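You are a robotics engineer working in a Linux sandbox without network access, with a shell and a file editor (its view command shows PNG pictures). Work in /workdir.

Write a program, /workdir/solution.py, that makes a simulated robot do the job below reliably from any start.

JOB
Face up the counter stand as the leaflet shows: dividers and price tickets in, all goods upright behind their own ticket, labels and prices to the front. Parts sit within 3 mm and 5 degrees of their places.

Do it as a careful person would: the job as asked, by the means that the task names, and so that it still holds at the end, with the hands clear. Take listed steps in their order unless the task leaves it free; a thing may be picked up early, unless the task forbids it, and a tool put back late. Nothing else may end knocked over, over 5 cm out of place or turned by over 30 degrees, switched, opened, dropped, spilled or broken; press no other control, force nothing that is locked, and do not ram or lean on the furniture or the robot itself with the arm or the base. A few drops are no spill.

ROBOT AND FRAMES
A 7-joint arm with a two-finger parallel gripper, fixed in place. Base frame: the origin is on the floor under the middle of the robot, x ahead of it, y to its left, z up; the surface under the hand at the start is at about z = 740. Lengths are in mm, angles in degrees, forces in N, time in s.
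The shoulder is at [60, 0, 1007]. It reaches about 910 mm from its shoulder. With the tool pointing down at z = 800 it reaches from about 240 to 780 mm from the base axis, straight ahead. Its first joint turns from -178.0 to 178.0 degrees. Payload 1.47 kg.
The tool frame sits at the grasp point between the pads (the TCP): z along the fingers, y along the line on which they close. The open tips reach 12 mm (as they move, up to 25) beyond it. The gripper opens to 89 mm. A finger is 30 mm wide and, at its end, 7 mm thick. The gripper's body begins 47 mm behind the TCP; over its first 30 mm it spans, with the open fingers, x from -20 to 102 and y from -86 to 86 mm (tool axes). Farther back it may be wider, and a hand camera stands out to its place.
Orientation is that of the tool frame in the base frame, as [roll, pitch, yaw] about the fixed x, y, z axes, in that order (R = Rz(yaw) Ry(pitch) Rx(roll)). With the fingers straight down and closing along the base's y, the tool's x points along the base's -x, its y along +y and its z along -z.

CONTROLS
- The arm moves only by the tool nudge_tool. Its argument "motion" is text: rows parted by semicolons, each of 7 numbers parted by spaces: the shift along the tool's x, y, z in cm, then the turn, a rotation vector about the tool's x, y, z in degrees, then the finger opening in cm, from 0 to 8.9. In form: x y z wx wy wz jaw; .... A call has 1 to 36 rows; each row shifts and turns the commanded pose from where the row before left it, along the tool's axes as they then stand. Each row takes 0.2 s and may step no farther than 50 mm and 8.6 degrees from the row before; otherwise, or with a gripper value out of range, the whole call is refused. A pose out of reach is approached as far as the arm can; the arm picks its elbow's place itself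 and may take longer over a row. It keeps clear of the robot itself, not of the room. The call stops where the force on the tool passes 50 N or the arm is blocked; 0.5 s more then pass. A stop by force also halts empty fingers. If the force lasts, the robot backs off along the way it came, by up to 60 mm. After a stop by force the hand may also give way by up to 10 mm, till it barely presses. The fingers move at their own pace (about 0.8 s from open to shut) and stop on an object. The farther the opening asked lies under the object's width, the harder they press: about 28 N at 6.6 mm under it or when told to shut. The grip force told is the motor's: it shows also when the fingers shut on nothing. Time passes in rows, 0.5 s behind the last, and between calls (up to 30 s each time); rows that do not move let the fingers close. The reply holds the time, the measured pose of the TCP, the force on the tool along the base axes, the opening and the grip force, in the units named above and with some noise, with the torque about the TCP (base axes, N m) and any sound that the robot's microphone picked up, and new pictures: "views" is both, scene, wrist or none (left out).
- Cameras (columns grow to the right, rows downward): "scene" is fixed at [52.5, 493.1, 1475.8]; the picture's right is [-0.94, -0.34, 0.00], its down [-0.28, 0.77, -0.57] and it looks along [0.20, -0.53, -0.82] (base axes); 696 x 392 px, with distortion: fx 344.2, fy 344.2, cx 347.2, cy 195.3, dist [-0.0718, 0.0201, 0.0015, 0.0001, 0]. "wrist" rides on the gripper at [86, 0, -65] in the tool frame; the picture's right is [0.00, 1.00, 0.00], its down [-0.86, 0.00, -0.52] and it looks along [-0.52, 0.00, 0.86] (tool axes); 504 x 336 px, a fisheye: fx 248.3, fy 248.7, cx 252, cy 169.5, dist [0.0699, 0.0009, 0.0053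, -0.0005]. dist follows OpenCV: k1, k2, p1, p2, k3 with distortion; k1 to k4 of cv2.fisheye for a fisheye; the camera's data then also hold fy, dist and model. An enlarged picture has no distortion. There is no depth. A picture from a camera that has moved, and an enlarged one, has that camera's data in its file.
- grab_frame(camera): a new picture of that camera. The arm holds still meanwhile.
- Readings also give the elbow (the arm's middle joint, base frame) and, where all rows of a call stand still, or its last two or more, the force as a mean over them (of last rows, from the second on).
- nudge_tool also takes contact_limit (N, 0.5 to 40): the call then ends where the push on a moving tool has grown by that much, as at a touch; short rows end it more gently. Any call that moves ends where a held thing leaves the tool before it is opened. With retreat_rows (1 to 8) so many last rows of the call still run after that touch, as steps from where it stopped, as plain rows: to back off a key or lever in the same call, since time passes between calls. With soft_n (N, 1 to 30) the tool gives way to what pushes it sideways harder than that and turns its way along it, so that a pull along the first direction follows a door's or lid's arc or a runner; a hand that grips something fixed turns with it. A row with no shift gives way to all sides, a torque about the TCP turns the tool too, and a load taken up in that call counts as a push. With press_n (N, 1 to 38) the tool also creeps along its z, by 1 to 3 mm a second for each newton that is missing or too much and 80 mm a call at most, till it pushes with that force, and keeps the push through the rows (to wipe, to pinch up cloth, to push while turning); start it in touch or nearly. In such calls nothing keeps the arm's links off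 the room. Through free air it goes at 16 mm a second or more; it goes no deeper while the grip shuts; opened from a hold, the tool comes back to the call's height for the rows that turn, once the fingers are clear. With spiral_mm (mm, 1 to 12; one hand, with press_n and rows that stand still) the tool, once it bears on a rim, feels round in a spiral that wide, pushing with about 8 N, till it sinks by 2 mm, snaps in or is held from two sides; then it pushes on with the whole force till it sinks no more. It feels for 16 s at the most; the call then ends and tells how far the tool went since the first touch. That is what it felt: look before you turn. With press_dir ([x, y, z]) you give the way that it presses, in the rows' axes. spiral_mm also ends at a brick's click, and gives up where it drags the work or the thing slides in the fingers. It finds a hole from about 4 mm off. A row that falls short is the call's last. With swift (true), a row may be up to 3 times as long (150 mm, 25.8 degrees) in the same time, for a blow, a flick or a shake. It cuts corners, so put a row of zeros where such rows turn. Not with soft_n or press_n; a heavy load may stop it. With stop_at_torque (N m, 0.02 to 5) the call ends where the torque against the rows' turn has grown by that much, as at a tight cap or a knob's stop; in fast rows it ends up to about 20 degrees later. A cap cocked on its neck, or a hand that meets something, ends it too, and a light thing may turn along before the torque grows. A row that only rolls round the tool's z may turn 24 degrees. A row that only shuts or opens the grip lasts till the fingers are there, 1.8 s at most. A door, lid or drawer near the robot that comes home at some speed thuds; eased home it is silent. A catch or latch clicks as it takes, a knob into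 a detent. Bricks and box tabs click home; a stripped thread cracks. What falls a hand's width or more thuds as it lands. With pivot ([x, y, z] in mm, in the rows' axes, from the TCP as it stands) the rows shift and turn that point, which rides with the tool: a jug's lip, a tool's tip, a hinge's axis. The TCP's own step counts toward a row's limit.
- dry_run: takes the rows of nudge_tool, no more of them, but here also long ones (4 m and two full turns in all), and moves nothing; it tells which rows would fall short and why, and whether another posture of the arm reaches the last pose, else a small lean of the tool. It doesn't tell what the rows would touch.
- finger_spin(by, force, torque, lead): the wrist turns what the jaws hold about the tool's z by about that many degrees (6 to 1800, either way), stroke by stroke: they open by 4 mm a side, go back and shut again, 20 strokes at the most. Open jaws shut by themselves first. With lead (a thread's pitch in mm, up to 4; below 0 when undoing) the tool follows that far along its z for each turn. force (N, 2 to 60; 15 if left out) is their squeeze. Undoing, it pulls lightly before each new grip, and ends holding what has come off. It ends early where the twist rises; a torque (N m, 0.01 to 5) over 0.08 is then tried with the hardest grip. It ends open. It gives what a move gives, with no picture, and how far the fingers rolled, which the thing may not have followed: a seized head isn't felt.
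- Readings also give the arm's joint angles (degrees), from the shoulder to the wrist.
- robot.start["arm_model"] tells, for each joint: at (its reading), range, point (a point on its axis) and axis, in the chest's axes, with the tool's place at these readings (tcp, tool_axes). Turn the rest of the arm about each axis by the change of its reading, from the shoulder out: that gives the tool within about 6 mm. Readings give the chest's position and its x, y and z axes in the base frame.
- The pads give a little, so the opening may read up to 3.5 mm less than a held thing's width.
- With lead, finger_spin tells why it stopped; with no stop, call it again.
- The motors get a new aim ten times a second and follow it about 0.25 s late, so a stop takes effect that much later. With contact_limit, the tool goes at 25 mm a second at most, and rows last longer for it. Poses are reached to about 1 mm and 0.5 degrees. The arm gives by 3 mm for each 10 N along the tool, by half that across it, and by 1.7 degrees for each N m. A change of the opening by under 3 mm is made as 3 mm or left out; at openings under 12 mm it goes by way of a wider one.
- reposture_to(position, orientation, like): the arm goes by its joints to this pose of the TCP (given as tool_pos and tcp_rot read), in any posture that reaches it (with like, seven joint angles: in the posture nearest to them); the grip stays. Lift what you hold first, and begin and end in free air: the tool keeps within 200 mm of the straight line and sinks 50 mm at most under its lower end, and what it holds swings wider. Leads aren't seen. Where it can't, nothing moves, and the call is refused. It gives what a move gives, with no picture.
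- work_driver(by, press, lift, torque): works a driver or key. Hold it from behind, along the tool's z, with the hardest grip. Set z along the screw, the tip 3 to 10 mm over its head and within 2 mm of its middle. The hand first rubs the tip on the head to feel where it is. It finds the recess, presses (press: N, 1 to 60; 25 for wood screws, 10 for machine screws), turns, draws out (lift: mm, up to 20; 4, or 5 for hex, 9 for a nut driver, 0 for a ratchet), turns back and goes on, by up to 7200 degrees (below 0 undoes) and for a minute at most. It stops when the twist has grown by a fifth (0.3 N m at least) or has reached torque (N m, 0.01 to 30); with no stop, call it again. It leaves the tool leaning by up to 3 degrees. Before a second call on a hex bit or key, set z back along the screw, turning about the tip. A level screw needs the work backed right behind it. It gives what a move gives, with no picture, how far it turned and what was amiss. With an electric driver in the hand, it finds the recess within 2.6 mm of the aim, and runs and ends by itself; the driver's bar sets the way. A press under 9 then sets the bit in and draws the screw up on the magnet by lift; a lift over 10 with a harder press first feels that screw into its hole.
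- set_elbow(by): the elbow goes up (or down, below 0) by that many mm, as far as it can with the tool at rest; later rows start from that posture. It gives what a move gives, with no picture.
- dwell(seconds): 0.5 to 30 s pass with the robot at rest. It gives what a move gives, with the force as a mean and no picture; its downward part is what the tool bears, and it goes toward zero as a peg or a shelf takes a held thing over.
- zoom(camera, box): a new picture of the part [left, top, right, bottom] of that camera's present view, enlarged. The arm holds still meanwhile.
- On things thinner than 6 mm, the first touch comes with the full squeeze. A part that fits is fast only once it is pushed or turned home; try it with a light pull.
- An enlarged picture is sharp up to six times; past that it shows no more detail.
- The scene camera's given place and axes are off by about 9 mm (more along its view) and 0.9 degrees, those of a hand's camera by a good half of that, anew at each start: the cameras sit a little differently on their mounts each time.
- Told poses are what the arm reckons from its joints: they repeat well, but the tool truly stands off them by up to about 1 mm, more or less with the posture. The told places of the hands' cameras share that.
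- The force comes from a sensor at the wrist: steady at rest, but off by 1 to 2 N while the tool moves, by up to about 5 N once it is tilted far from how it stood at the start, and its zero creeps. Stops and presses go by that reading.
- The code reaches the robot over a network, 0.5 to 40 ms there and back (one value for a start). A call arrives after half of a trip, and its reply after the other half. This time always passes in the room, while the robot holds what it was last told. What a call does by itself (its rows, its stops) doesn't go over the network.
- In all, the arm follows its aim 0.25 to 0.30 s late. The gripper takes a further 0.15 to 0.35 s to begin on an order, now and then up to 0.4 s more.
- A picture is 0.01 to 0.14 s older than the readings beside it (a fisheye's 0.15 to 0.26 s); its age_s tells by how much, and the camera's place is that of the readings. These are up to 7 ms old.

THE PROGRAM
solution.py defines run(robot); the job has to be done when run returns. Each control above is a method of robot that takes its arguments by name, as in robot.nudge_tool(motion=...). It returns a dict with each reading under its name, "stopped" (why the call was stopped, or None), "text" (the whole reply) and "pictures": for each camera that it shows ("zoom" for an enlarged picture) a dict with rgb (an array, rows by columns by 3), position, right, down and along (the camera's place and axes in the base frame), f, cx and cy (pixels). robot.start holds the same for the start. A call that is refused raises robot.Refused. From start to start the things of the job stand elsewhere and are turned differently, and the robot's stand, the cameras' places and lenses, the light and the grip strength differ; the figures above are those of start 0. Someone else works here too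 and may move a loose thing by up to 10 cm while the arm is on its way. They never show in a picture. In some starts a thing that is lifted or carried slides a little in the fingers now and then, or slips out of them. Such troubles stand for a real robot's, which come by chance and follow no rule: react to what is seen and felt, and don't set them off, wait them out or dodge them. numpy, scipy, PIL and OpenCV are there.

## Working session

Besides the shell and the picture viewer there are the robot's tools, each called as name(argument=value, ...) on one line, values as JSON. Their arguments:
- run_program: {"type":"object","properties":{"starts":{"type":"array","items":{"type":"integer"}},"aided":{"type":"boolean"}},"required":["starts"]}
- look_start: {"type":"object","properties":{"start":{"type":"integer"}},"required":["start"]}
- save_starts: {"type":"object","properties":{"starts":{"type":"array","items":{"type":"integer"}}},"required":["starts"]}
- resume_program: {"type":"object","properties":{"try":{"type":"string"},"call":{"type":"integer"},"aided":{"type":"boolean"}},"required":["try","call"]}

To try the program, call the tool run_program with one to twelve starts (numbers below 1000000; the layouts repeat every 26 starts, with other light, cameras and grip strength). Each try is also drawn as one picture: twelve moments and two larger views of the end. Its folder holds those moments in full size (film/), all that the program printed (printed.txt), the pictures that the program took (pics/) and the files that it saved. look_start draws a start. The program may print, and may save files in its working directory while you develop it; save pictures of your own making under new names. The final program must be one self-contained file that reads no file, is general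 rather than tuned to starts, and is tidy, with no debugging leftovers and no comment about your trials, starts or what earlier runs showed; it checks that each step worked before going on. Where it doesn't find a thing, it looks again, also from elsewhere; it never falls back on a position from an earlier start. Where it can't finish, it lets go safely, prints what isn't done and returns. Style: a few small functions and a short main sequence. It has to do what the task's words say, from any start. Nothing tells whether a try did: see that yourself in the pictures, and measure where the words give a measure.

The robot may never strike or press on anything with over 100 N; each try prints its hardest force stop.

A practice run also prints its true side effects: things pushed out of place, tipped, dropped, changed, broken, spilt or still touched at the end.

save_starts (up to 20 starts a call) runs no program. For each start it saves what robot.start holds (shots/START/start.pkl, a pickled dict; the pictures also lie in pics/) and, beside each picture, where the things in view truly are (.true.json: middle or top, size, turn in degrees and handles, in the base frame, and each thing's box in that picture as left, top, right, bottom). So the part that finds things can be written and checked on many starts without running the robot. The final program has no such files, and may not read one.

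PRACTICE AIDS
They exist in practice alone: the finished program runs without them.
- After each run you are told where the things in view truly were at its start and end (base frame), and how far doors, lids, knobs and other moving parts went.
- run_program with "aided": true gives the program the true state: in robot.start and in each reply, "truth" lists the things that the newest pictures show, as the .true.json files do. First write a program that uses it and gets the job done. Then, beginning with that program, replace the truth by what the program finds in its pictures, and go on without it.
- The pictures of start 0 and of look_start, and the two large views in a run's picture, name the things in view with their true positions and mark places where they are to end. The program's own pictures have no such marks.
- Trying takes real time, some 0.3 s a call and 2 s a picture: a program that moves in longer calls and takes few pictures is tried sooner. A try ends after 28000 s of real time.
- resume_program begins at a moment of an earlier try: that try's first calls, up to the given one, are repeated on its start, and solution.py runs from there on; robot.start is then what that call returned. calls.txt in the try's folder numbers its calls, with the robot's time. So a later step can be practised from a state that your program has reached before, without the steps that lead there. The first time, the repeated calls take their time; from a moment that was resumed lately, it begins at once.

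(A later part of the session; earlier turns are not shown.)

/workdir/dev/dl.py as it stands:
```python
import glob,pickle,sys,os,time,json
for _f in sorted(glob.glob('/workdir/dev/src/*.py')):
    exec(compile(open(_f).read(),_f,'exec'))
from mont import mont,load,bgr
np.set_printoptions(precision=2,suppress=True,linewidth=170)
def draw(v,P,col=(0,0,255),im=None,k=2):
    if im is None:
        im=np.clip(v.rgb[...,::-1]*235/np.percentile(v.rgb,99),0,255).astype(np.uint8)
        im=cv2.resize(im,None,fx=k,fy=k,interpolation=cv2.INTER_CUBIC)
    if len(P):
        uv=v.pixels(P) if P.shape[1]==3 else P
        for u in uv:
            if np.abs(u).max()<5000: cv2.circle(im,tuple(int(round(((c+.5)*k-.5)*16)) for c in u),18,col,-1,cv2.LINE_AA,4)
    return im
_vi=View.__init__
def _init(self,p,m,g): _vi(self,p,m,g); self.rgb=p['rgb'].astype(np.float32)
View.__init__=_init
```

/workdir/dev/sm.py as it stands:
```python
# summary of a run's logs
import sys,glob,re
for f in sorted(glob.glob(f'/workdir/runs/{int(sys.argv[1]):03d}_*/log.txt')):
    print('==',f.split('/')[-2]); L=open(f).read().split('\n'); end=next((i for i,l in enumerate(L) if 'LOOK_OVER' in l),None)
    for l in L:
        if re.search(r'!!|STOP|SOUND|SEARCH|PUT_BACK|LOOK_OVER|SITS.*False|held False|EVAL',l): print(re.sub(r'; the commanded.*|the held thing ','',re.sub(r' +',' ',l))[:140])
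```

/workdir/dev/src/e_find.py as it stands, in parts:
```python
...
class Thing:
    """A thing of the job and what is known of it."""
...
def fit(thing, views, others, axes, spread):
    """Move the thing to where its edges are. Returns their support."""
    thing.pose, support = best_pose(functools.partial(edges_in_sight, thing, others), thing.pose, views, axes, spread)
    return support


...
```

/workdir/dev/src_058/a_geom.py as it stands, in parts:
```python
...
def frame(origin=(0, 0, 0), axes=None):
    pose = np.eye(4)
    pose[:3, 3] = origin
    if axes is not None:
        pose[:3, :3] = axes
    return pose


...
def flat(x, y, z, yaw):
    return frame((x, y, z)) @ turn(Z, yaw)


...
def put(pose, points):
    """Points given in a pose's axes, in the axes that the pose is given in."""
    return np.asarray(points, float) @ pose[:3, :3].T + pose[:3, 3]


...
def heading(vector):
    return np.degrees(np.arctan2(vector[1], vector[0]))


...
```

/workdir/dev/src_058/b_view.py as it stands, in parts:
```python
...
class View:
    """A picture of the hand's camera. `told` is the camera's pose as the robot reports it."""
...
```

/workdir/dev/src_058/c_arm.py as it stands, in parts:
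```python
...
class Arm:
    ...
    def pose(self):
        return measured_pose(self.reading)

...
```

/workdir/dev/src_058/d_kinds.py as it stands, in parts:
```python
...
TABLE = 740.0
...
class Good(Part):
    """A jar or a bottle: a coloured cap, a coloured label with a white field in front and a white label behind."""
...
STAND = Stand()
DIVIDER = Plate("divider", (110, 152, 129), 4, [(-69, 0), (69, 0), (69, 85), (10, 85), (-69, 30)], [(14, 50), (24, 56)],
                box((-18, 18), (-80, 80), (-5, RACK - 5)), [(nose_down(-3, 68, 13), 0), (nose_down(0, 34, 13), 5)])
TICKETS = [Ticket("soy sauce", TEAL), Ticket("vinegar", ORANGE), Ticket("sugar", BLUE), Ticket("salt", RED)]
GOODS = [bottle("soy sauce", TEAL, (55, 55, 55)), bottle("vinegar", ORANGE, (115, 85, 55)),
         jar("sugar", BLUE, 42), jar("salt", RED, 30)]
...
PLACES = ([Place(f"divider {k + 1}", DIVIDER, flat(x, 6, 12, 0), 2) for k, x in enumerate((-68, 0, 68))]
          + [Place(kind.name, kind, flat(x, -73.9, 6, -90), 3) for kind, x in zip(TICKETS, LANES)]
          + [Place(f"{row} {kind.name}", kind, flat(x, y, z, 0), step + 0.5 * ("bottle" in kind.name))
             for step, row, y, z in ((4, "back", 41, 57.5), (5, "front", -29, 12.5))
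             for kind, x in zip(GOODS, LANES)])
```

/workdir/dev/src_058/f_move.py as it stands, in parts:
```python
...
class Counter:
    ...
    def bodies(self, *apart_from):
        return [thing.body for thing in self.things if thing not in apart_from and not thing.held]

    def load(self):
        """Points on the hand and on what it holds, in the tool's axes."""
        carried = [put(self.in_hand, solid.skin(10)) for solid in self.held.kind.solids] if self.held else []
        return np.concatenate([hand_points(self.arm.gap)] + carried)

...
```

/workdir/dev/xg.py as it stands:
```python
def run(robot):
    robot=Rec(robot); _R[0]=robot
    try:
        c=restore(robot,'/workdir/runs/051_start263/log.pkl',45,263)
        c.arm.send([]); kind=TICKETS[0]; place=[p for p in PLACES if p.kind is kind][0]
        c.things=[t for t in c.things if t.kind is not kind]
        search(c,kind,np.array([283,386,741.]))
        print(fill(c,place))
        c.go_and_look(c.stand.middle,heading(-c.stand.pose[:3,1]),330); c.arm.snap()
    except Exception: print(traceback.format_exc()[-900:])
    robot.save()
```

```bash
cd /workdir/dev && cat t_pl.py; echo ----; sed -n 1,60p t_yaw.py; grep -n "def restore" -A32 *.py | head -60; sed -n '/^class View/,$p' src/b_view.py | sed -n '30,200p'
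```

```text
from dl import *
import re
KN={k.name:k for k in [STAND,DIVIDER]+TICKETS+GOODS}
class C(Counter):
    def __init__(s,things): s.things=things; s.stand=things[0]
def centre(th):
    P=np.concatenate([s.hull.points for s in th.kind.solids]); return put(th.pose,(P.min(0)+P.max(0))/2)
rows=[]
for d in sorted(glob.glob('/workdir/runs/05[018]_start*')):
    run,s=re.findall(r'(\d+)_start(\d+)',d)[0]
    if run+s in ('058272',): continue
    txt=open(d+'/log.txt').read()
    idx=[int(x) for x in re.findall(r' p(\d+) +measure \w[\w ]+(?:jar|bottle) \w+ 0\.[0-5]\d 0\.\d\d 0\.\d\d',txt)]
    if not idx: continue
    L=load(int(run),int(s))
    for i in sorted(set(idx)):
        p=L[i]; cs=[c for c in p.get('calls',[]) if c['name']=='measure' and c['args'][2]==8]
        if not cs: continue
        c=cs[0]; k=c['args'][0][1]; x=c['things'][k]
        if x[4] is None or not isinstance(KN[x[0]],Good): continue
        things=[]
        for y in c['things']:
            t=Thing(KN[y[0]],y[1]); t.faced=y[2]; t.place=PLACES[y[4]] if y[4] is not None else None; things.append(t)
        th=things[k]; cn=C(things); v=View(p,L[0]['mount'],round(p['gap']))
        sup=[]; bp=best_pose
        def best_pose(*a): r=bp(*a); sup.append(round(float(r[1]),2)); return r
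        fit.__globals__['best_pose']=best_pose
        ok=measure(cn,th,v,8)
        if ok: read_print(th,v,cn.bodies(th)); ok=th.faced and measure(cn,th,v,2)
        t=min([t for t in p['truth'] if all(w in t['name'] for w in x[0].split())],key=lambda t:np.linalg.norm(centre(th)-t['centre']))
        fit.__globals__['best_pose']=best_pose=bp
        print(sup,run,s,i,x[0],ok,(centre(th)-t['centre'])@turn(Z,t['yaw'])[:3,:3],'yaw %.1f tilt %.1f/%s'%(wrap(heading(th.pose[:3,0])-t['yaw']),np.degrees(np.arccos(min(1,th.pose[2,2]))),t['tilt']),flush=True)
----
from t_held import *
def restore(L,i,k=0):
    s=L[i]['calls'][k]; M=L[0]['mount']
    class C(Counter):
        def __init__(s): pass
    c=C(); c.things=[]; c.in_hand=s['in_hand']; c.spots=[]
    class A: pass
    c.arm=A(); c.arm.pose=s['tool']
    V=lambda n:View(L[n],M,round(L[n]['gap']))
    for name,pose,faced,held,pl,vs_ in s['things']:
        t=Thing(KN[name],pose.copy()); t.faced,t.held,t.place=faced,held,PLACES[pl] if pl is not None else None; t.vn=vs_; c.things.append(t)
    c.stand=c.things[0]
    args=[c.things[a[1]] if isinstance(a,tuple) and a[0]=='thing' else V(a[1]) if isinstance(a,tuple) and a[0]=='view' else a for a in s['args']]
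    return c,s['name'],args,s['kw']
def truth_of(th,T):
    T=[t for t in T if all(x in t['name'] for x in th.kind.name.split())]
    return min(T,key=lambda t:np.linalg.norm(centre(th)-t['centre']))
def unwrap(th,v):
    a,z=np.meshgrid(np.arange(-180,180,0.5)-90,np.arange(100,10,-0.25)); P=(th.kind.radius*toward(a)+z[...,None]*Z)
    W=put(th.pose,P); ok=(unit(v.eye-W)*(toward(a)@th.pose[:3,:3].T)).sum(-1)>0.1
    im=sample(v.rgb,v.pixels(W))*ok[...,None]
    return np.clip(im[...,::-1]*235/np.percentile(v.rgb,99),0,255).astype(np.uint8)
if __name__=='__main__':
    L=load(24,30); ims=[]; lab=[]
    for i in range(len(L)):
        if 'calls' in L[i] and L[i]['calls'][0]['name']=='measure':
            c,name,args,kw=restore(L,i); th=args[0]
            if isinstance(th.kind,Good) and th.place and len(ims)<9:
                t=truth_of(th,L[i]['truth']); f=[x for x in L[i]['fits'] if x[0]==th.kind.name][-1][1]
                th.pose=flat(*f[:3,3],t['yaw']); ims.append(unwrap(th,args[1])); lab.append(i)
    mont(ims,3,'/workdir/dev/a.png',0.85,lab)
t_yaw.py:2:def restore(L,i,k=0):
t_yaw.py-3-    s=L[i]['calls'][k]; M=L[0]['mount']
t_yaw.py-4-    class C(Counter):
t_yaw.py-5-        def __init__(s): pass
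t_yaw.py-6-    c=C(); c.things=[]; c.in_hand=s['in_hand']; c.spots=[]
t_yaw.py-7-    class A: pass
t_yaw.py-8-    c.arm=A(); c.arm.pose=s['tool']
t_yaw.py-9-    V=lambda n:View(L[n],M,round(L[n]['gap']))
t_yaw.py-10-    for name,pose,faced,held,pl,vs_ in s['things']:
t_yaw.py-11-        t=Thing(KN[name],pose.copy()); t.faced,t.held,t.place=faced,held,PLACES[pl] if pl is not None else None; t.vn=vs_; c.things.append(t)
t_yaw.py-12-    c.stand=c.things[0]
t_yaw.py-13-    args=[c.things[a[1]] if isinstance(a,tuple) and a[0]=='thing' else V(a[1]) if isinstance(a,tuple) and a[0]=='view' else a for a in s['args']]
t_yaw.py-14-    return c,s['name'],args,s['kw']
t_yaw.py-15-def truth_of(th,T):
t_yaw.py-16-    T=[t for t in T if all(x in t['name'] for x in th.kind.name.split())]
t_yaw.py-17-    return min(T,key=lambda t:np.linalg.norm(centre(th)-t['centre']))
t_yaw.py-18-def unwrap(th,v):
t_yaw.py-19-    a,z=np.meshgrid(np.arange(-180,180,0.5)-90,np.arange(100,10,-0.25)); P=(th.kind.radius*toward(a)+z[...,None]*Z)
t_yaw.py-20-    W=put(th.pose,P); ok=(unit(v.eye-W)*(toward(a)@th.pose[:3,:3].T)).sum(-1)>0.1
t_yaw.py-21-    im=sample(v.rgb,v.pixels(W))*ok[...,None]
t_yaw.py-22-    return np.clip(im[...,::-1]*235/np.percentile(v.rgb,99),0,255).astype(np.uint8)
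t_yaw.py-23-if __name__=='__main__':
t_yaw.py-24-    L=load(24,30); ims=[]; lab=[]
t_yaw.py-25-    for i in range(len(L)):
t_yaw.py-26-        if 'calls' in L[i] and L[i]['calls'][0]['name']=='measure':
t_yaw.py-27-            c,name,args,kw=restore(L,i); th=args[0]
t_yaw.py-28-            if isinstance(th.kind,Good) and th.place and len(ims)<9:
t_yaw.py-29-                t=truth_of(th,L[i]['truth']); f=[x for x in L[i]['fits'] if x[0]==th.kind.name][-1][1]
t_yaw.py-30-                th.pose=flat(*f[:3,3],t['yaw']); ims.append(unwrap(th,args[1])); lab.append(i)
t_yaw.py-31-    mont(ims,3,'/workdir/dev/a.png',0.85,lab)
--
xr.py:3:def restore(robot,path,i,start):
xr.py-4-    L=pickle.load(open(path,'rb')); s=L[i]['calls'][-1]
xr.py-5-    if 'pictures' not in robot.start or 'wrist' not in robot.start['pictures']: robot.start['pictures']=robot.grab_frame(camera='wrist')['pictures']
xr.py-6-    c=Counter(robot); c.arm.mount=L[0]['mount']; c.in_hand=s['in_hand']
xr.py-7-    c.arm.kinematics=Kinematics(L[0].get('start') or pickle.load(open(f'/workdir/shots/{start}/start.pkl','rb'))); c.white=L[0].get('white',c.white)
xr.py-8-    c.spots=list(s.get('spots',[])); robot.log[0].update({k:L[0][k] for k in ('mount','white','start') if k in L[0]})
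xr.py-9-    for name,pose,faced,held,pl,_ in s['things']:
xr.py-10-        t=Thing(KN[name],pose); t.faced,t.held,t.place=faced,held,PLACES[pl] if pl is not None else None; c.things.append(t)
xr.py-11-    c.stand=c.things[0]; c.home=c.stand.pose
xr.py-12-    c.racks=[(p,[KN[n].bed]) for n,p in L[0]['survey'] if isinstance(KN[n],Plate)]
xr.py-13-    for t,x in zip(c.things,s['things']): t.views=[c.arm.wide]*bool(x[5] and t.place)
xr.py-14-    if c.held: c.arm.jaw=0; c.held.taken_from=s.get('taken_from')
xr.py-15-    return c
            return local[..., :2] / np.maximum(local[..., 2:], 1e-3) * self.f + self.centre
        radius = np.linalg.norm(local[..., :2], axis=-1, keepdims=True) + 1e-9
        angle = np.minimum(np.arctan2(radius, local[..., 2:]), 1.6)
        bent = angle * np.polyval([*self.dist[::-1], 1], angle ** 2)
        return local[..., :2] / radius * bent * self.f + self.centre

    def inside(self, pixels, border=2):
        return ((pixels >= border) & (pixels <= self.size - 1 - border)).all(-1)

    def px_per_mm(self, points):
        return self.f[0] / np.linalg.norm(points - self.eye, axis=-1)


def sample(image, pixels):
    """The image's values at an array of pixel positions."""
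    rows = pixels.reshape(-1, 2).astype(np.float32)
    padded = np.zeros((-(-len(rows) // 1024) * 1024 or 1024, 2), np.float32)
    padded[:len(rows)] = rows
    values = cv2.remap(image, padded.reshape(-1, 1024, 2), None, cv2.INTER_LINEAR,
                       borderMode=cv2.BORDER_REPLICATE)
    return values.reshape(len(padded), -1)[:len(rows)].reshape(pixels.shape[:-1] + image.shape[2:])


def hidden(points, eye, bodies, grow):
    """Which points are out of sight behind any of the (pose, solids) bodies."""
    near = points + unit(eye - points) * 0.7
    out = np.zeros(len(points), bool)
    for pose, solids in bodies:
        back = inverse(pose)
        local, local_eye = put(back, near), put(back, eye)
        for solid in solids:
            out |= solid.hides(local, local_eye, grow)
    return out


# ---------------------------------------------------------------- fitting models to edges
# An edge point is a row of 12 numbers: its place, the edge's direction, a direction across the edge,
# and how the colour changes that way (zeros where any change will do).

ANY, LIGHTER, DARKER = np.zeros(3), np.ones(3), -np.ones(3)


def edge(a, b, across, change):
    return row_of_points(a, b, across, unit(change))


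def outline(solid, eye, change, creases=True):
    """The edges that a convex solid shows; `change` is the colour's change outward at its silhouette."""
    rims = solid.rims
    first, second = ((unit(eye - rims[:, :3]) * rims[:, k:k + 3]).sum(1) > 0.07 for k in (6, 9))
    sharp = creases & ((rims[:, 6:9] * rims[:, 9:]).sum(1) < 0.7)
    rows = np.c_[rims[:, :6], unit(rims[:, 6:9] + rims[:, 9:]), np.outer(first != second, unit(change))]
    return rows[(first != second) | (first & sharp)]


def moved(pose, edges):
    return np.c_[put(pose, edges[:, :3]), edges[:, 3:6] @ pose[:3, :3].T, edges[:, 6:9] @ pose[:3, :3].T, edges[:, 9:]]


def mirrored(edges):
    return np.r_[edges, edges * np.r_[np.tile([-1, 1, 1], 3), np.ones(3)]]


def edge_strength(view, pixels, normal, offsets, change):
    """How strongly the picture shows each edge at offsets (pixels) along its normal."""
    line = pixels[:, None] + offsets[..., None] * normal[:, None]
    along = normal[:, None, ::-1] * (1, -1)
    half = np.maximum(offsets[:, 1] - offsets[:, 0], 1.0)[:, None, None] * normal[:, None]
    slope = np.mean([sample(view.log, line + half + k * along) - sample(view.log, line - half + k * along)
                     for k in (-3, -1, 1, 3)], 0)
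    signed = np.where(change.any(1)[:, None], (slope * change[:, None]).sum(2), np.inf)
    return np.minimum(2 * signed, np.linalg.norm(slope, axis=2)) * view.inside(line, 3)


def probe(view, edges, pose, nudged, reach, count=41):
    """Look across the edges, `reach` mm each way.

    Returns for each edge point the offsets looked at (mm), the edge's strength there,
    and how far the edge shifts when the pose changes to each of the nudged ones."""
    points = put(pose, edges[:, :3])
    pixels, scale = view.pixels(points), view.px_per_mm(points)[:, None]
    normal = unit(view.pixels(put(pose, edges[:, :3] + 0.2 * edges[:, 3:6])) - pixels)[:, ::-1] * (1, -1)
    across = view.pixels(put(pose, edges[:, :3] + 0.2 * edges[:, 6:9])) - pixels
    normal *= np.where((normal * across).sum(1) < 0, -1, 1)[:, None]
    offsets = np.maximum(reach, 2.7 / scale) * np.linspace(-1, 1, count)
    shifts = ((view.pixels(put_each(nudged, edges[:, :3])) - pixels) * normal).sum(2).T / scale
    return offsets, edge_strength(view, pixels, normal, offsets * scale, edges[:, 9:]), shifts


def merits(offsets, strength, shifts):
    """For each edge point and each of its shifts, how well the picture shows an edge there."""
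    merit = ndimage.maximum_filter1d(np.sqrt(np.clip(strength - 0.03, 0, 0.3)), 3, axis=1)
    merit = np.pad(ndimage.gaussian_filter1d(merit, 1.0, axis=1), ((0, 0), (1, 1)), "mean")
    index = (shifts / offsets[:, -1:] + 1) * (offsets.shape[1] // 2) + 1.5
    return np.take_along_axis(merit, np.clip(index, 0, offsets.shape[1] + 1).astype(int), 1)


def vote(offsets, strength, slopes, spread, reach):
    """Of many steps tried, the one that lays the most edges on edges of the picture."""
    sizes = np.minimum(spread, 0.8 * reach / (np.percentile(np.abs(slopes), 80, axis=0) + 1e-6))
    tries = np.random.default_rng(0).uniform(-1, 1, (5000, len(sizes)))
    some = slice(None, None, len(slopes) // 400 + 1)
    merit = merits(offsets[some], strength[some], slopes[some] @ (tries * sizes).T).mean(0)
    return sizes * tries[(merit * (1 - 0.1 * (tries ** 2).mean(1))).argmax()]


def peaks(offsets, strength):
    """The offset of the likeliest edge in each row, and a weight from 0 to 1."""
    inner = strength[:, 1:-1]
    tops = (inner >= strength[:, :-2]) & (inner > strength[:, 2:]) & (inner > 0.04)
    merit = tops * np.sqrt(np.abs(inner)) * (1 - 0.5 * np.linspace(-1, 1, inner.shape[1]) ** 2)
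    rows, best = np.arange(len(inner)), merit.argmax(1) + 1
    before, here, after = (strength[rows, best + k] for k in (-1, 0, 1))
    between = np.clip(0.5 * (before - after) / np.minimum(before + after - 2 * here, -1e-6), -0.5, 0.5)
    return offsets[rows, best] + between * offsets[:, -1] / 20, np.clip(here / 0.2, 0, 1) * tops.any(1)


def settle(miss, weight, slopes, state, spread, scale):
    """The step that best takes up the misses (mm), and what is left of them. Outliers count for little.

    Blur makes all things look a little thicker or thinner, which is solved for on the side."""
    slopes, state, spread = np.c_[slopes, scale], np.r_[state, 0], np.r_[spread, 2]
    trust = min(1.0, 100 / max(weight.sum(), 1)) / np.maximum(scale, 0.3) ** 2
    step = np.zeros(len(state))
    for _ in range(6):
        pull = trust * weight / (1 + ((miss - slopes @ step) / scale) ** 2)
        normal = slopes.T @ (slopes * pull[:, None]) + np.diag((spread / 2) ** -2.0)
        step = np.linalg.solve(normal, slopes.T @ (pull * miss) - state / (spread / 2) ** 2)
    return step[:-1], miss - slopes @ step


def align(edges_in, views, poses_for, spread, reach):
    """Fit unknowns, each within about its spread, so that a model's edges lie on those of the pictures.

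    poses_for(unknowns) gives the model's pose for each view and edges_in(view, pose) its edges in sight.
    The first three unknowns are a shift. Returns them all, and the support: the share of the edges
    that bear the shift out, along its worst axis."""
    spread, state = np.asarray(spread, float), np.zeros(len(spread))
    for reach in [r for r in (reach, reach / 2.5) if r > 2.5] + [2.5, 1.5, 1.0, 0.8]:
        nudged = np.array([poses_for(state + 0.01 * d) for d in np.eye(len(state))])
        probes = [probe(view, edges, pose, nudged[:, i], reach)
                  for i, (view, pose) in enumerate(zip(views, poses_for(state)))
                  if len(edges := edges_in(view, pose))]
        if sum(len(found[0]) for found in probes) < 12:
            return state, 0.0
        offsets, strength, shifts = map(np.concatenate, zip(*probes))
        miss, weight = peaks(offsets, strength)
        if reach > 2.5:
            state = state + vote(offsets, strength, shifts / 0.01, spread, reach)
        else:
            step, miss = settle(miss, weight, shifts / 0.01, state, spread, offsets[:, -1] / 4)
            state = state + step
    found = (weight > 0.25) & (np.abs(miss) < offsets[:, -1] * 0.45)
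    bearing = (shifts[:, :3 if spread[2] > 2.9 else 2] / 0.01) ** 2 + 6 / len(found)
    return state, (found @ bearing / bearing.sum(0)).min()
```

```bash
cd /workdir/dev && cat > t_dz.py <<'EOF'
from dl import *
import re
KN={k.name:k for k in [STAND,DIVIDER]+TICKETS+GOODS}
class C(Counter):
    def __init__(s,things): s.things=things; s.stand=things[0]
def centre(th):
    P=np.concatenate([s.hull.points for s in th.kind.solids]); return put(th.pose,(P.min(0)+P.max(0))/2)
rows=[]
for d in sorted(glob.glob('/workdir/runs/05[18]_start*')+glob.glob('/workdir/runs/060_start*')):
    run,s=re.findall(r'(\d+)_start(\d+)',d)[0]
    if not os.path.exists(d+'/log.pkl'): continue
    L=load(int(run),int(s))
    for i,p in enumerate(L):
        cs=[c for c in p.get('calls',[]) if c['name']=='measure' and c['args'][2]==2]
        if not cs or not p['truth']: continue
        c=cs[0]; k=c['args'][0][1]; x=c['things'][k]
        if x[4] is None or not isinstance(KN[x[0]],Good): continue
        things=[]
        for y in c['things']:
            t=Thing(KN[y[0]],y[1]); t.faced=y[2]; t.place=PLACES[y[4]] if y[4] is not None else None; things.append(t)
        th=things[k]; cn=C(things); v=View(p,L[0]['mount'],round(p['gap']))
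        if th.pose[2,2]<0.9999: continue
        t=min([t for t in p['truth'] if all(w in t['name'] for w in x[0].split())],key=lambda t:np.linalg.norm(centre(th)-t['centre']))
        S=next(t for t in p['truth'] if 'stand' in t['name'])
        R=cn.stand.pose[:3,:3]; se=(centre(cn.stand)-S['centre'])@R
        out=[]; p0=th.pose
        for dz in (0,-.5,-1):
            th.pose=frame(dz*Z)@p0
            for _ in range(2): sup=fit(th,[v],cn.bodies(th),flat(*th.middle,heading(R[:,0])),(2,2,.01,.01,.01,8))
            out.append([*((centre(th)-t['centre'])@R)[:2],sup])
        th.pose=p0
        for _ in range(2): sup=fit(th,[v],cn.bodies(th),flat(*th.middle,heading(R[:,0])),(3,3,4,.01,.01,8))
        rows.append(dict(run=run,s=s,i=i,place=th.place.name,se=se,out=np.array(out),free=(centre(th)-t['centre'])@R,freez=(th.pose-p0)[2,3],eye=(v.eye-th.middle)@R,sz=cn.stand.pose[2,3]-TABLE))
pickle.dump(rows,open('dz.pkl','wb'))
for pl in sorted({r['place'] for r in rows}):
    rs=[r for r in rows if r['place']==pl]
    rel=np.array([r['out'][:,:2]-r['se'][:2] for r in rs])
    print(f'{pl:24s}',len(rs),'stand',np.mean([r['se'] for r in rs],0),'y bias by dz',rel[:,:,1].mean(0),'sd',rel[:,:,1].std(0),'sup',np.mean([r['out'][:,2] for r in rs],0),'free',np.mean([r['free']-r['se']*(1,1,0) for r in rs],0),'dz %.2f'%np.mean([r['freez'] for r in rs]),'eye',np.mean([r['eye'] for r in rs],0).round())
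EOF
export OMP_NUM_THREADS=1 OPENBLAS_NUM_THREADS=1; time python t_dz.py
```

```text
back salt jar            25 stand [-0.09 -0.02  0.41] y bias by dz [-0.58 -0.16  0.26] sd [0.56 0.54 0.53] sup [0.88 0.88 0.88] free [-0.11 -0.4   0.06] dz -0.24 eye [ -11. -153.  166.]
back soy sauce bottle    27 stand [0.16 0.34 0.4 ] y bias by dz [-1.13 -0.73 -0.3 ] sd [0.62 0.63 0.64] sup [0.88 0.88 0.88] free [-0.36 -1.08  0.17] dz -0.06 eye [  -2. -159.  163.]
back sugar jar           29 stand [ 0.1  -0.03  0.39] y bias by dz [-0.67 -0.24  0.18] sd [0.43 0.43 0.44] sup [0.86 0.87 0.88] free [-0.17 -0.54  0.09] dz -0.16 eye [ -13. -154.  166.]
back vinegar bottle      29 stand [-0.01  0.37  0.49] y bias by dz [-0.93 -0.49 -0.05] sd [0.46 0.47 0.49] sup [0.88 0.89 0.87] free [-0.16 -1.08  0.48] dz 0.17 eye [ -11. -161.  158.]
front salt jar           26 stand [-0.27 -0.07  0.41] y bias by dz [-0.53 -0.12  0.27] sd [0.56 0.56 0.56] sup [0.89 0.9  0.89] free [ 0.01 -0.39  0.18] dz -0.17 eye [  -8. -151.  170.]
front soy sauce bottle   27 stand [-0.01  0.24  0.39] y bias by dz [-0.95 -0.61 -0.28] sd [0.71 0.71 0.7 ] sup [0.81 0.8  0.8 ] free [-0.18 -1.34  0.76] dz 0.53 eye [   1. -151.  169.]
front sugar jar          28 stand [-0.16 -0.05  0.42] y bias by dz [-0.49 -0.09  0.3 ] sd [0.61 0.6  0.59] sup [0.87 0.87 0.86] free [-0.2  -0.47  0.11] dz -0.02 eye [  -7. -152.  170.]
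front vinegar bottle     27 stand [-0.11  0.11  0.41] y bias by dz [-0.83 -0.48 -0.13] sd [0.39 0.4  0.4 ] sup [0.84 0.84 0.83] free [-0.14 -1.19  0.74] dz 0.48 eye [  -5. -152.  169.]
real	2m40.003s
user	2m36.691s
sys	0m1.734s
```

```bash
cd /workdir && for r in 51 53 58; do python dev/sm.py $r 2>/dev/null | grep -E "==|STOP|slipped|slid|Lost|not where|SOUND" | awk '/==/{h=$2; next} {print h, $0}' | cut -c1-150 | awk '!s[$1 $2 $3]++' | head -40; done; awk '/PLAN salt ticket/{f=1} f' runs/058_start272/log.txt | cut -c1-170 | head -14
```

```text
051_start262  110 #58 p15 !! measure_stand the stand is not where it was 0.07
051_start262  117 #63 p16 !! measure_stand the stand is not where it was 0.26
051_start262  554 #342 p68 STOP nudge_tool stopped in row 14: left the tool
051_start262  603 #375 p76 !! inspect the vinegar ticket is not where it was 0.73 0.88 0.90 0.64 0.77 0.82
051_start262  1768 #1155 p233 !! inspect the vinegar ticket is not where it was 0.87 0.78 0.77 0.40 0.00 0.00
051_start262  2164 #1444 p295 !! inspect the vinegar ticket is not where it was 0.73 0.96 0.96 0.57 0.71 0.68
051_start263  280 #176 p41 STOP reposture_to left the tool
051_start263  315 #200 p46 !! inspect the soy sauce ticket is not where it was 0.12 0.12 0.12
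051_start263  365 #241 p55 !! inspect the soy sauce ticket is not where it was 0.25 0.33 0.48
051_start263  403 #267 p61 !! inspect the soy sauce ticket is not where it was 0.29 0.40 0.41
051_start263  421 #282 p64 !! inspect the soy sauce ticket is not where it was 0.48 0.40 0.55
051_start263  434 #292 p66 !! inspect the soy sauce ticket is not where it was 0.24 0.39 0.39
051_start263  479 #325 p74 !! inspect the soy sauce ticket is not where it was 0.20 0.29 0.40
051_start263  525 #358 p81 !! inspect the soy sauce ticket is not where it was 0.06 0.01 0.01
051_start263  578 #403 p88 !! inspect the soy sauce ticket is not where it was 0.49 0.55 0.54
051_start263  616 #429 p94 !! inspect the soy sauce ticket is not where it was 0.29 0.37 0.34
051_start263  653 #454 p99 !! inspect the soy sauce ticket is not where it was 0.16 0.43 0.43
051_start263  672 #466 p101 !! inspect the soy sauce ticket is not where it was 0.03 0.03 0.04
051_start263  690 #477 p103 !! inspect the soy sauce ticket is not where it was 0.12 0.27 0.47
051_start263  704 #487 p105 !! inspect the soy sauce ticket is not where it was 0.00 0.00 0.01
051_start263  733 #511 p112 !! inspect the soy sauce ticket is not where it was 0.25 0.21 0.21
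051_start263  746 #520 p114 !! inspect the soy sauce ticket is not where it was 0.25 0.25 0.31
051_start263  761 #530 p116 !! inspect the soy sauce ticket is not where it was 0.04 0.06 0.06
051_start263  774 #539 p118 !! inspect the soy sauce ticket is not where it was 0.07 0.38 0.34
051_start263  891 #617 p134 !! measure_stand the stand is not where it was 0.35
051_start263  1004 #696 p150 !! inspect the soy sauce ticket is not where it was 0.20 0.26 0.29
051_start263  1103 #779 p165 !! inspect the soy sauce ticket is not where it was 0.23 0.07 0.16
051_start263  1172 #830 p176 !! inspect the soy sauce ticket is not where it was 0.27 0.38 0.41
051_start263  1208 #854 p181 !! inspect the soy sauce ticket is not where it was 0.27 0.32 0.32
051_start263  1237 #877 p187 !! inspect the soy sauce ticket is not where it was 0.50 0.52 0.50
051_start263  1269 #900 p192 !! inspect the soy sauce ticket is not where it was 0.16 0.06 0.13
051_start263  1279 #908 p194 !! inspect the soy sauce ticket is not where it was 0.04 0.31 0.26
051_start263  1288 #915 p196 !! inspect the soy sauce ticket is not where it was 0.10 0.34 0.31
051_start263  1327 #945 p202 !! take the soy sauce ticket slipped out 
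051_start263  1353 #964 p204 !! take the soy sauce ticket slipped out 
051_start263  1374 #979 p206 !! take the soy sauce ticket slipped out 
051_start263  2290 #1589 p330 !! inspect the soy sauce ticket is not where it was 0.00 0.00 0.00
051_start263  2347 #1633 p336 !! inspect the soy sauce ticket is not where it was 0.40 0.40 0.37
051_start263  2373 #1651 p338 !! inspect the soy sauce ticket is not where it was 0.36 0.39 0.46
051_start263  2422 #1687 p342 !! inspect the soy sauce ticket is not where it was 0.46 0.66 0.71
053_start213  118 #66 p17 SOUND heard: thud
053_start213  418 #268 p57 SOUND heard: thud
053_start213  534 #350 p74 !! inspect the vinegar ticket is not where it was 0.72 0.94 0.91 0.68 0.84 0.84 0.56 0.66 0.80 0.56
053_start213  687 #456 p92 !! inspect the sugar ticket is not where it was 0.64 0.45
053_start213  964 #631 p129 SOUND heard: thud
053_start260  284 #172 p38 SOUND heard: thud
053_start260  392 #245 p52 SOUND heard: thud
053_start260  492 #315 p66 SOUND heard: thud
053_start260  510 #328 p69 !! inspect the vinegar ticket is not where it was 0.38 0.39 0.49
053_start260  562 #363 p74 !! inspect the vinegar ticket is not where it was 0.36 0.60 0.60
053_start260  578 #375 p76 !! inspect the vinegar ticket is not where it was 0.34 0.33 0.40
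053_start260  622 #407 p80 !! inspect the vinegar ticket is not where it was 0.23 0.26 0.22
053_start260  639 #419 p82 !! inspect the vinegar ticket is not where it was 0.40 0.32 0.45
053_start260  683 #451 p87 !! inspect the vinegar ticket is not where it was 0.41 0.30 0.41
053_start260  704 #465 p89 !! inspect the vinegar ticket is not where it was 0.13 0.39 0.39
053_start260  733 #487 p92 !! inspect the vinegar ticket is not where it was 0.27 0.35 0.32
053_start260  757 #505 p95 !! inspect the vinegar ticket is not where it was 0.39 0.38 0.46
053_start260  830 #554 p102 !! inspect the vinegar ticket is not where it was 0.24 0.35 0.39
053_start260  853 #570 p104 !! inspect the vinegar ticket is not where it was 0.25 0.07 0.07
053_start260  868 #581 p106 !! inspect the vinegar ticket is not where it was 0.24 0.11 0.11
053_start260  891 #596 p108 !! inspect the vinegar ticket is not where it was 0.27 0.48 0.70
053_start262  218 #130 p26 !! inspect the divider is not where it was 0.04 0.14 0.43
053_start262  248 #149 p31 !! inspect the divider is not where it was 0.17 0.21 0.29
053_start262  256 #156 p33 !! inspect the divider is not where it was 0.19 0.25 0.26
053_start262  268 #164 p35 !! inspect the divider is not where it was 0.15 0.17 0.26
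053_start262  296 #184 p40 !! inspect the divider is not where it was 0.09 0.22 0.26
053_start262  330 #209 p47 !! inspect the divider is not where it was 0.13 0.00 0.00
053_start262  337 #215 p49 !! inspect the divider is not where it was 0.19 0.46 0.49
053_start262  346 #222 p51 !! inspect the divider is not where it was 0.00 0.00 0.00
053_start262  357 #231 p53 !! inspect the divider is not where it was 0.00 0.00 0.00
053_start262  626 #411 p88 SOUND heard: thud
053_start262  828 #552 p115 SOUND heard: thud
053_start262  878 #586 p121 STOP reposture_to left the tool
053_start262  918 #612 p126 !! inspect the soy sauce ticket is not where it was 0.01 0.02 0.02
053_start262  930 #620 p128 !! inspect the soy sauce ticket is not where it was 0.01 0.23 0.34
053_start262  942 #629 p130 !! inspect the soy sauce ticket is not where it was 0.10 0.65 0.65
053_start262  954 #638 p132 !! inspect the soy sauce ticket is not where it was 0.01 0.18 0.47
053_start262  1008 #677 p142 !! inspect the soy sauce ticket is not where it was 0.07 0.14 0.17
053_start262  1019 #685 p144 !! inspect the soy sauce ticket is not where it was 0.16 0.09 0.10
053_start262  1032 #694 p146 !! inspect the soy sauce ticket is not where it was 0.04 0.07 0.03
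058_start272  296 #185 p42 STOP reposture_to left the tool
058_start272  352 #221 p49 !! plan the salt ticket is not where it was 
058_start272  421 #268 p56 !! plan the salt ticket is not where it was 
058_start272  470 #301 p63 !! plan the salt ticket is not where it was 
058_start272  520 #332 p70 !! plan the salt ticket is not where it was 
058_start272  572 #366 p77 !! plan the salt ticket is not where it was 
058_start272  625 #401 p82 !! inspect the salt ticket is not where it was 0.14 0.17 0.17
058_start272  644 #413 p84 !! inspect the salt ticket is not where it was 0.15 0.10 0.20
058_start272  667 #427 p86 !! inspect the salt ticket is not where it was 0.29 0.20 0.39
058_start272  716 #460 p91 !! inspect the salt ticket is not where it was 0.20 0.23 0.24
058_start272  730 #469 p93 !! inspect the salt ticket is not where it was 0.02 0.21 0.30
058_start272  752 #483 p95 !! inspect the salt ticket is not where it was 0.14 0.14 0.24
058_start272  830 #531 p102 !! inspect the salt ticket is not where it was 0.30 0.37 0.20
058_start272  842 #539 p104 !! inspect the salt ticket is not where it was 0.11 0.09 0.09
058_start272  863 #553 p106 !! inspect the salt ticket is not where it was 0.00 0.18 0.28
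058_start272  898 #579 p110 !! plan the salt ticket is not where it was 
058_start272  945 #610 p117 !! plan the salt ticket is not where it was 
058_start272  993 #643 p124 !! plan the salt ticket is not where it was 
058_start272  1044 #676 p131 !! plan the salt ticket is not where it was 
058_start272  1111 #721 p138 !! plan the salt ticket is not where it was 
058_start272  1157 #751 p145 !! plan the salt ticket is not where it was 
058_start272  1205 #782 p152 !! plan the salt ticket is not where it was 
058_start272  1414 #922 p181 !! plan the salt ticket is not where it was 
058_start272  1464 #952 p188 !! plan the salt ticket is not where it was 
058_start272  1515 #985 p195 !! plan the salt ticket is not where it was 
058_start272  1584 #1032 p202 !! plan the salt ticket is not where it was 
058_start272  1633 #1065 p209 !! plan the salt ticket is not where it was 
058_start272  1686 #1100 p216 !! plan the salt ticket is not where it was 
058_start272  1736 #1132 p223 !! plan the salt ticket is not where it was 
058_start272  1804 #1176 p230 !! plan the salt ticket is not where it was 
058_start272  1856 #1208 p237 !! plan the salt ticket is not where it was 
058_start272  1905 #1239 p244 !! plan the salt ticket is not where it was 
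058_start272  1955 #1272 p251 !! plan the salt ticket is not where it was 
058_start272  2025 #1318 p258 !! plan the salt ticket is not where it was 
058_start272  2073 #1349 p265 !! plan the salt ticket is not where it was 
058_start272  2120 #1380 p272 !! plan the salt ticket is not where it was 
058_start272  2892 #1846 p363 !! plan the salt ticket is not where it was 
058_start272  2950 #1885 p371 !! inspect the salt ticket is not where it was 0.03 0.22 0.20
058_start272  2962 #1893 p373 !! inspect the salt ticket is not where it was 0.00 0.00 0.00
058_start272  2979 #1906 p375 !! inspect the salt ticket is not where it was 0.15 0.35 0.28
   274 #170  p39   PLAN salt ticket direct lean 0 side -90 tipz 21
   281 #176  p40     measure salt ticket True 0.85 0.89 faced err [-0.7 -0.3 -0.3] yaw -0.1 tilt 0.0/0
   286 #178  p40     lower 0.0 off [-0.4  0.7 -0.1] [-0.1 -0.   0.2] F [-0.5 -0.4  0.1] 
   288 #180  p41     held 1.00 gap 2.8 slid [-0.4  0.6  0.1  0.2 -0.1  0.1] err [ 0.2 -0.2 -0.2] yaw 0.1 tilt 0.1/0
   291 #183  p42     held 0.76 gap 2.8 slid [-0.2  0.9  0.2 -0.2 -0.1  0.3] err [-0.4  0.1 -0.8] yaw -0.1 tilt 0.3/0
   296 #185  p42   STOP reposture_to the held thing left the tool; the commanded pose is now the measured one
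   296 #185  p42   SOUND heard: thud
   296 #185  p42   !! leave a move was stopped: the held thing left the tool; the commanded pose is now the measured one 
   330 #206  p46     measure salt ticket True 0.71 0.88 0.72  err [-1.7  0.7  4.4] yaw -143.1 tilt 90.0/90
   336 #210  p47     measure salt ticket True 0.76 1.00 1.00 0.75 0.78 0.78  err [-1.5 -0.5  1.3] yaw -130.7 tilt 90.0/90
   336 #210  p47   SEARCHED salt ticket [(array([401., 464., 754.]), np.False_)]
   343 #215  p48     measure salt ticket True 0.72 0.72 0.72  err [-1.4 -0.2  1.3] yaw -121.7 tilt 90.0/90
   352 #221  p49     measure salt ticket True 1.00 1.00 1.00 0.69 0.69 0.69  err [-1.4 -0.6  0.8] yaw -114.2 tilt 90.0/90
   352 #221  p49   !! plan the salt ticket is not where it was 
```

```bash
cd /workdir && cat dev/src/c_arm.py
```

```text
# ---------------------------------------------------------------- the arm

OPEN = 89.0
MAST = (-100, 180)  # The robot's own camera mast stands behind its shoulder.
HAND_BODY = [Solid(np.r_[grid((-22, 22), (-53, 53), [-47]), grid((-36, 36), (-53, 53), (-90, -150))]),
             box((-62, -30), (-25, 25), (-133, -82)),
             lathe([(50, -150), (50, -300)]),
             Solid(np.r_[grid((77, 102), (-15, 15), [-52]), grid((75, 118), (-15, 15), (-75, -110))]),
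             box((30, 90), (-6, 6), (-150, -95))]


class Trouble(Exception):
    """A step did not work out; the job goes on from a new look at things."""


class Lost(Trouble):
    """A thing is not where it was thought to be."""

    def __init__(self, thing):
        super().__init__(f"the {thing.kind.name} is not where it was")
        self.thing = thing


class Missing(Trouble):
    """A thing was looked for everywhere in vain."""


class TooFar(Trouble):
    """A place in the stand is beyond the arm's reach."""


def tip_reach(gap):
    """How far the finger tips reach beyond the TCP at this opening."""
    return np.sqrt(55 ** 2 - (gap / 2 - 10) ** 2) - 29.8


@functools.cache
def fingers(gap):
    """The fingers and their links at an opening, in the tool's axes."""
    pad, tip = gap / 2, tip_reach(gap)
    elbow = (53 + 0.4 * gap, -36 - 0.0042 * gap ** 2)
    outlines = [(15.5, [(pad, tip), (pad + 7, tip), (pad + 7, tip - 40), (pad, tip - 40)]),
                (12, [(pad + 7, tip - 8), (pad + 14, tip - 8), (pad + 17, tip - 55), (pad + 3, tip - 55)]),
                (15, [(pad + 17, tip - 44), elbow, (elbow[0], elbow[1] - 14), (20, -60), (pad + 3, tip - 44)])]
    return [slab((-half, half), [(side * y, z) for y, z in outline]) for half, outline in outlines for side in (1, -1)]


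@functools.cache
def hand_points(gap):
    return np.concatenate([s.skin(7) for s in fingers(gap)] + [s.skin(16) for s in HAND_BODY])


def hand_pose(position, camera_side, lean=0.0):
    """The fingers point down, the camera is toward the heading `camera_side`, and the hand leans that way."""
    return flat(*position, camera_side) @ turn(X, 180) @ turn(Y, -lean)


def look_pose(target, camera_side, lean, distance):
    """The tool's pose that has the camera look at a point, over the fingers, from a distance."""
    pose = hand_pose((0, 0, 0), camera_side, lean)
    return frame(target - put(pose @ CAMERA, unit((0, -0.12, 1)) * distance)) @ pose


class Kinematics:
    """Forward and inverse kinematics for many postures at once; angles in degrees."""

    def __init__(self, start):
        model, chest = start["arm_model"], np.array(start["chest axes"])
        self.rest, self.limits = np.array(model["at"]), np.array(model["range"])
        self.points = np.array(model["point"]) @ chest + start["chest position"]
        self.axes = unit(np.array(model["axis"]) @ chest)
        self.tool = measured_pose(start)
        self.shoulder = self.points[1]

    def forward(self, joints):
        """The tool's poses, and a point on each joint's axis with its direction."""
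        pose = np.tile(np.eye(4), (len(joints), 1, 1))
        points, axes = [], []
        for point, axis, angle in zip(self.points, self.axes, np.radians(joints - self.rest).T):
            points.append(pose[:, :3, :3] @ point + pose[:, :3, 3])
            axes.append(pose[:, :3, :3] @ axis)
            link = np.tile(np.eye(4), (len(joints), 1, 1))
            link[:, :3, :3] = Rotation.from_rotvec(np.outer(angle, axis)).as_matrix()
            link[:, :3, 3] = point - link[:, :3, :3] @ point
            pose = pose @ link
        return pose @ self.tool, np.stack(points, 1), np.stack(axes, 1)

    def elbow_room(self, joints):
        """How far the elbow keeps from the mast."""
        return np.linalg.norm(self.forward(joints)[1][:, 2:4, :2] - MAST, axis=2).min(1) - 82

    def solve(self, goals, near=None):
        """Elbow-up postures for the goals (reached from `near`, if given), and which of them are usable."""
        goals = np.asarray(goals).reshape(-1, 4, 4)
        joints = np.tile([0.0, 10, 0, 100, 0, 70, 0], (len(goals), 1))
        joints[:, 0] = heading((goals[:, :3, 3] - self.shoulder).T)
        joints[:, 6] = wrap(joints[:, 0] - heading(goals[:, :3, 1].T) - 90)
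        if near is not None:
            joints[:] = near
        for count in range(36):
            poses, points, axes = self.forward(joints)
            twist = Rotation.from_matrix(goals[:, :3, :3] @ poses[:, :3, :3].transpose(0, 2, 1)).as_rotvec()
            miss = np.c_[(goals[:, :3, 3] - poses[:, :3, 3]) / 300, twist]
            slopes = np.concatenate([np.cross(axes, poses[:, None, :3, 3] - points) / 300, axes], 2)
            liking = np.zeros_like(joints)
            if near is None and count < 30:
                liking[:, 2] = -0.25 * joints[:, 2]
                liking[:, 6] = -2.0 * (count > 8) * (joints[:, 6] - np.clip(joints[:, 6], -150, 150))
            wanted = miss - np.einsum("nji,nj->ni", slopes, np.radians(liking))
            gain = np.linalg.solve(slopes.transpose(0, 2, 1) @ slopes + 1e-3 * np.eye(6), wanted[..., None])
            step = liking + np.degrees(slopes @ gain)[..., 0]
            joints += step * np.minimum(1, 25 / (np.abs(step).max(1, keepdims=True) + 1e-9))
            joints[:, 3] = np.maximum(joints[:, 3], 30)
            if near is None:
                joints[:, 6] = wrap(joints[:, 6])
        free = ((joints > self.limits[:, 0] + 3) & (joints < self.limits[:, 1] - 3)).all(1)
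        steady = (joints[:, 3] > 32) & (np.abs(joints[:, 5]) > 12)
        return joints, free & steady & (np.abs(miss).max(1) < 2e-3) & (self.elbow_room(joints) > 12)


def strain(joints):
    """How awkward postures are: a swung-out elbow, a stretched arm, or a wrist near its stops."""
    return (np.abs(joints[:, 2]) / 30 + np.maximum(np.abs(joints[:, 6]) - 150, 0) / 15
            + np.where(joints[:, 3] > 36, np.maximum(55 - joints[:, 3], 0) / 12, np.inf)
            + np.maximum(joints[:, 3] - 155, 0) / 10
            + np.maximum(30 - joints[:, 5], 0) / 10 + np.maximum(np.abs(joints[:, 4]) - 90, 0) / 30)


def tall(joints):
    """A posture near this one with the tool high and the upper arm upright, so that the elbow passes the mast."""
    return joints[0] + joints[2], 0, 0, 100, 0, 80, joints[6]


def measured_pose(reading):
    return frame(reading["tool_pos"], Rotation.from_euler("xyz", reading["tcp_rot"], degrees=True).as_matrix())


class Arm:
    """Moves the tool and takes pictures."""

    def __init__(self, robot):
        self.robot, self.reading = robot, robot.start
        self.kinematics = Kinematics(robot.start)
        self.jaw = OPEN
        self.mount = np.eye(4)
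        self.wide = View(robot.start["pictures"]["wrist"], self.mount, self.gap)

    @property
    def pose(self):
        return measured_pose(self.reading)

    @property
    def gap(self):
        return round(self.reading["finger_gap"])

    @property
    def joints(self):
        return np.array(self.reading["joint angles"])

    def call(self, control, **arguments):
        try:
            return getattr(self.robot, control)(**arguments)
        except self.robot.Refused as refusal:
            raise Trouble(f"the robot refused {control}: {refusal}") from refusal

    def send(self, steps, **options):
        """Run steps (mm and degrees, in the tool's axes), then let the arm come to rest."""
        steps = list(steps) + [np.zeros(6)] * 2
        for first in range(0, len(steps), 36):
            rows = [np.r_[step[:3] / 10, step[3:], self.jaw / 10] for step in steps[first:first + 36]]
            motion = "; ".join(" ".join(f"{value:.4f}" for value in row) for row in rows)
            self.reading = self.call("nudge_tool", motion=motion, **options)
            if self.reading["stopped"]:
                return False
        return True

    def glide(self, *goals, stride=25.0, **options):
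        """Go straight from pose to pose, `stride` mm a row. Returns whether nothing stopped the move."""
        stations = [self.pose]
        for goal in goals:
            start, whole = stations[-1], step_between(stations[-1], goal)
            count = int(max(np.linalg.norm(whole[:3]) / stride, np.linalg.norm(whole[3:]) / 6)) + 1
            stations += [start @ small(whole * k / count) for k in range(1, count + 1)]
        return self.send([step_between(a, b) for a, b in itertools.pairwise(stations)], **options)

    def set_jaw(self, opening):
        self.jaw = float(np.clip(opening, 0, OPEN))
        self.send([np.zeros(6)] * (3 + int(abs(self.jaw - self.gap) / 25)))

    def swing(self, joints, leg=50.0):
        """Go by the joints to a posture, in legs of so many degrees, or shorter ones where these are refused."""
        start = self.joints
        legs = int((np.abs(joints - start) * (1, 1, 1, 1, 1, 1, 0.62)).max() / leg) + 1
        for posture in np.linspace(start, joints, legs + 1)[1:]:
            goal = self.kinematics.forward(posture[None])[0][0]
            orientation = Rotation.from_matrix(goal[:3, :3]).as_euler("xyz", degrees=True)
            try:
                self.reading = self.call("reposture_to", position=goal[:3, 3].tolist(),
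                                         orientation=orientation.tolist(), like=posture.tolist())
            except Trouble:
                if leg < 10:
                    raise
                return self.swing(joints, leg / 2.5)
            self.check()

    def check(self):
        if self.reading["stopped"]:
            raise Trouble(f"a move was stopped: {self.reading['stopped']}")

    def snap(self, points=None):
        """A picture of the whole view, or an enlarged one of the part that holds these points."""
        if points is None:
            return View(self.call("grab_frame", camera="wrist")["pictures"]["wrist"], self.mount, self.gap)
        pixels = self.wide.pixels(points, self.pose @ CAMERA @ self.mount)
        size = self.wide.size
        low, high = np.clip(pixels.min(0) - 6, 0, size - 40), np.clip(pixels.max(0) + 6, 40, size)
        corners = np.r_[low, np.maximum(high, low + 40)].astype(int).tolist()
        return View(self.call("zoom", camera="wrist", box=corners)["pictures"]["zoom"], self.mount, self.gap)
```

```bash
cd /workdir/dev && cat > t_dz2.py <<'EOF'
from dl import *
import re, types
KN={k.name:k for k in [STAND,DIVIDER]+TICKETS+GOODS}
class C(Counter):
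    def __init__(s,things): s.things=things; s.stand=things[0]
def centre(th):
    P=np.concatenate([s.hull.points for s in th.kind.solids]); return put(th.pose,(P.min(0)+P.max(0))/2)
V=[(0,'all'),(.3,'all'),(.6,'all'),(0,'cap'),(0,'label')]
base=Good.edges; mode=[None]
def edges(self,eye,printed):
    dr,part=mode[0]; r=self.radius; self.radius=r+dr
    e=base(self,eye,printed); self.radius=r
    top=e[:,2]>self.solids[0].hull.min_bound[2]-.1
    return e if part=='all' else e[top] if part=='cap' else e[~top]
Good.edges=edges
rows=[]
for d in sorted(glob.glob('/workdir/runs/058_start*')+glob.glob('/workdir/runs/051_start*')+glob.glob('/workdir/runs/060_start*')):
    run,s=re.findall(r'(\d+)_start(\d+)',d)[0]
    if not os.path.exists(d+'/log.pkl'): continue
    L=load(int(run),int(s))
    for i,p in enumerate(L):
        cs=[c for c in p.get('calls',[]) if c['name']=='measure' and c['args'][2]==2]
        if not cs or not p['truth']: continue
        c=cs[0]; k=c['args'][0][1]; x=c['things'][k]
        if x[4] is None or not isinstance(KN[x[0]],Good): continue
        things=[]
        for y in c['things']:
            t=Thing(KN[y[0]],y[1]); t.faced=y[2]; t.place=PLACES[y[4]] if y[4] is not None else None; things.append(t)
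        th=things[k]; cn=C(things); v=View(p,L[0]['mount'],round(p['gap']))
        if th.pose[2,2]<0.9999: continue
        t=min([t for t in p['truth'] if all(w in t['name'] for w in x[0].split())],key=lambda t:np.linalg.norm(centre(th)-t['centre']))
        S=next(t for t in p['truth'] if 'stand' in t['name'])
        R=cn.stand.pose[:3,:3]; se=(centre(cn.stand)-S['centre'])@R
        out=[]; p0=th.pose
        for m in V:
            mode[0]=m; th.pose=frame(-.5*Z)@p0
            for _ in range(2): sup=fit(th,[v],cn.bodies(th),flat(*th.middle,heading(R[:,0])),(2,2,.01,.01,.01,8))
            out.append([*((centre(th)-t['centre'])@R)[:2],sup])
        rows.append(dict(run=run,s=s,i=i,place=th.place.name,se=se,out=np.array(out)))
print(V)
for pl in sorted({r['place'] for r in rows}):
    rs=[r for r in rows if r['place']==pl]
    rel=np.array([r['out'][:,:2]-r['se'][:2] for r in rs]); ab=np.array([r['out'][:,:2] for r in rs])
    print(f'{pl:24s}',len(rs),'rel',rel[:,:,1].mean(0),'abs',ab[:,:,1].mean(0),'sd',rel[:,:,1].std(0),'sup',np.mean([r['out'][:,2] for r in rs],0))
EOF
export OMP_NUM_THREADS=1 OPENBLAS_NUM_THREADS=1; time python t_dz2.py
```

```text
[(0, 'all'), (0.3, 'all'), (0.6, 'all'), (0, 'cap'), (0, 'label')]
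back salt jar            25 rel [-0.16  0.13  0.43 -0.04 -0.18] abs [-0.18  0.11  0.41 -0.06 -0.2 ] sd [0.54 0.54 0.53 0.54 0.54] sup [0.88 0.85 0.79 0.81 0.93]
back soy sauce bottle    27 rel [-0.73 -0.4  -0.08 -0.3  -0.74] abs [-0.39 -0.06  0.26  0.04 -0.4 ] sd [0.63 0.63 0.62 0.7  0.63] sup [0.88 0.85 0.78 0.9  0.91]
back sugar jar           29 rel [-0.24  0.05  0.35 -0.12 -0.26] abs [-0.27  0.01  0.32 -0.15 -0.29] sd [0.43 0.43 0.44 0.47 0.43] sup [0.87 0.84 0.77 0.82 0.92]
back vinegar bottle      29 rel [-0.49 -0.17  0.15  0.04 -0.5 ] abs [-0.12  0.2   0.52  0.41 -0.13] sd [0.47 0.47 0.46 0.63 0.47] sup [0.89 0.85 0.8  0.91 0.91]
front salt jar           26 rel [-0.12  0.16  0.45 -0.01 -0.15] abs [-0.19  0.09  0.38 -0.08 -0.22] sd [0.56 0.56 0.56 0.56 0.56] sup [0.9  0.86 0.79 0.86 0.92]
front soy sauce bottle   27 rel [-0.61 -0.27  0.08 -0.18 -0.63] abs [-0.37 -0.03  0.31  0.06 -0.39] sd [0.71 0.7  0.69 0.76 0.71] sup [0.8  0.79 0.74 0.78 0.86]
front sugar jar          28 rel [-0.09  0.21  0.52  0.06 -0.11] abs [-0.14  0.16  0.47  0.02 -0.15] sd [0.6  0.6  0.6  0.93 0.6 ] sup [0.87 0.83 0.77 0.83 0.91]
front vinegar bottle     27 rel [-0.48 -0.14  0.19 -0.12 -0.49] abs [-0.37 -0.03  0.3  -0.01 -0.38] sd [0.4  0.39 0.39 0.52 0.4 ] sup [0.84 0.82 0.77 0.86 0.89]
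real	2m45.201s
user	2m43.460s
sys	0m1.490s
```

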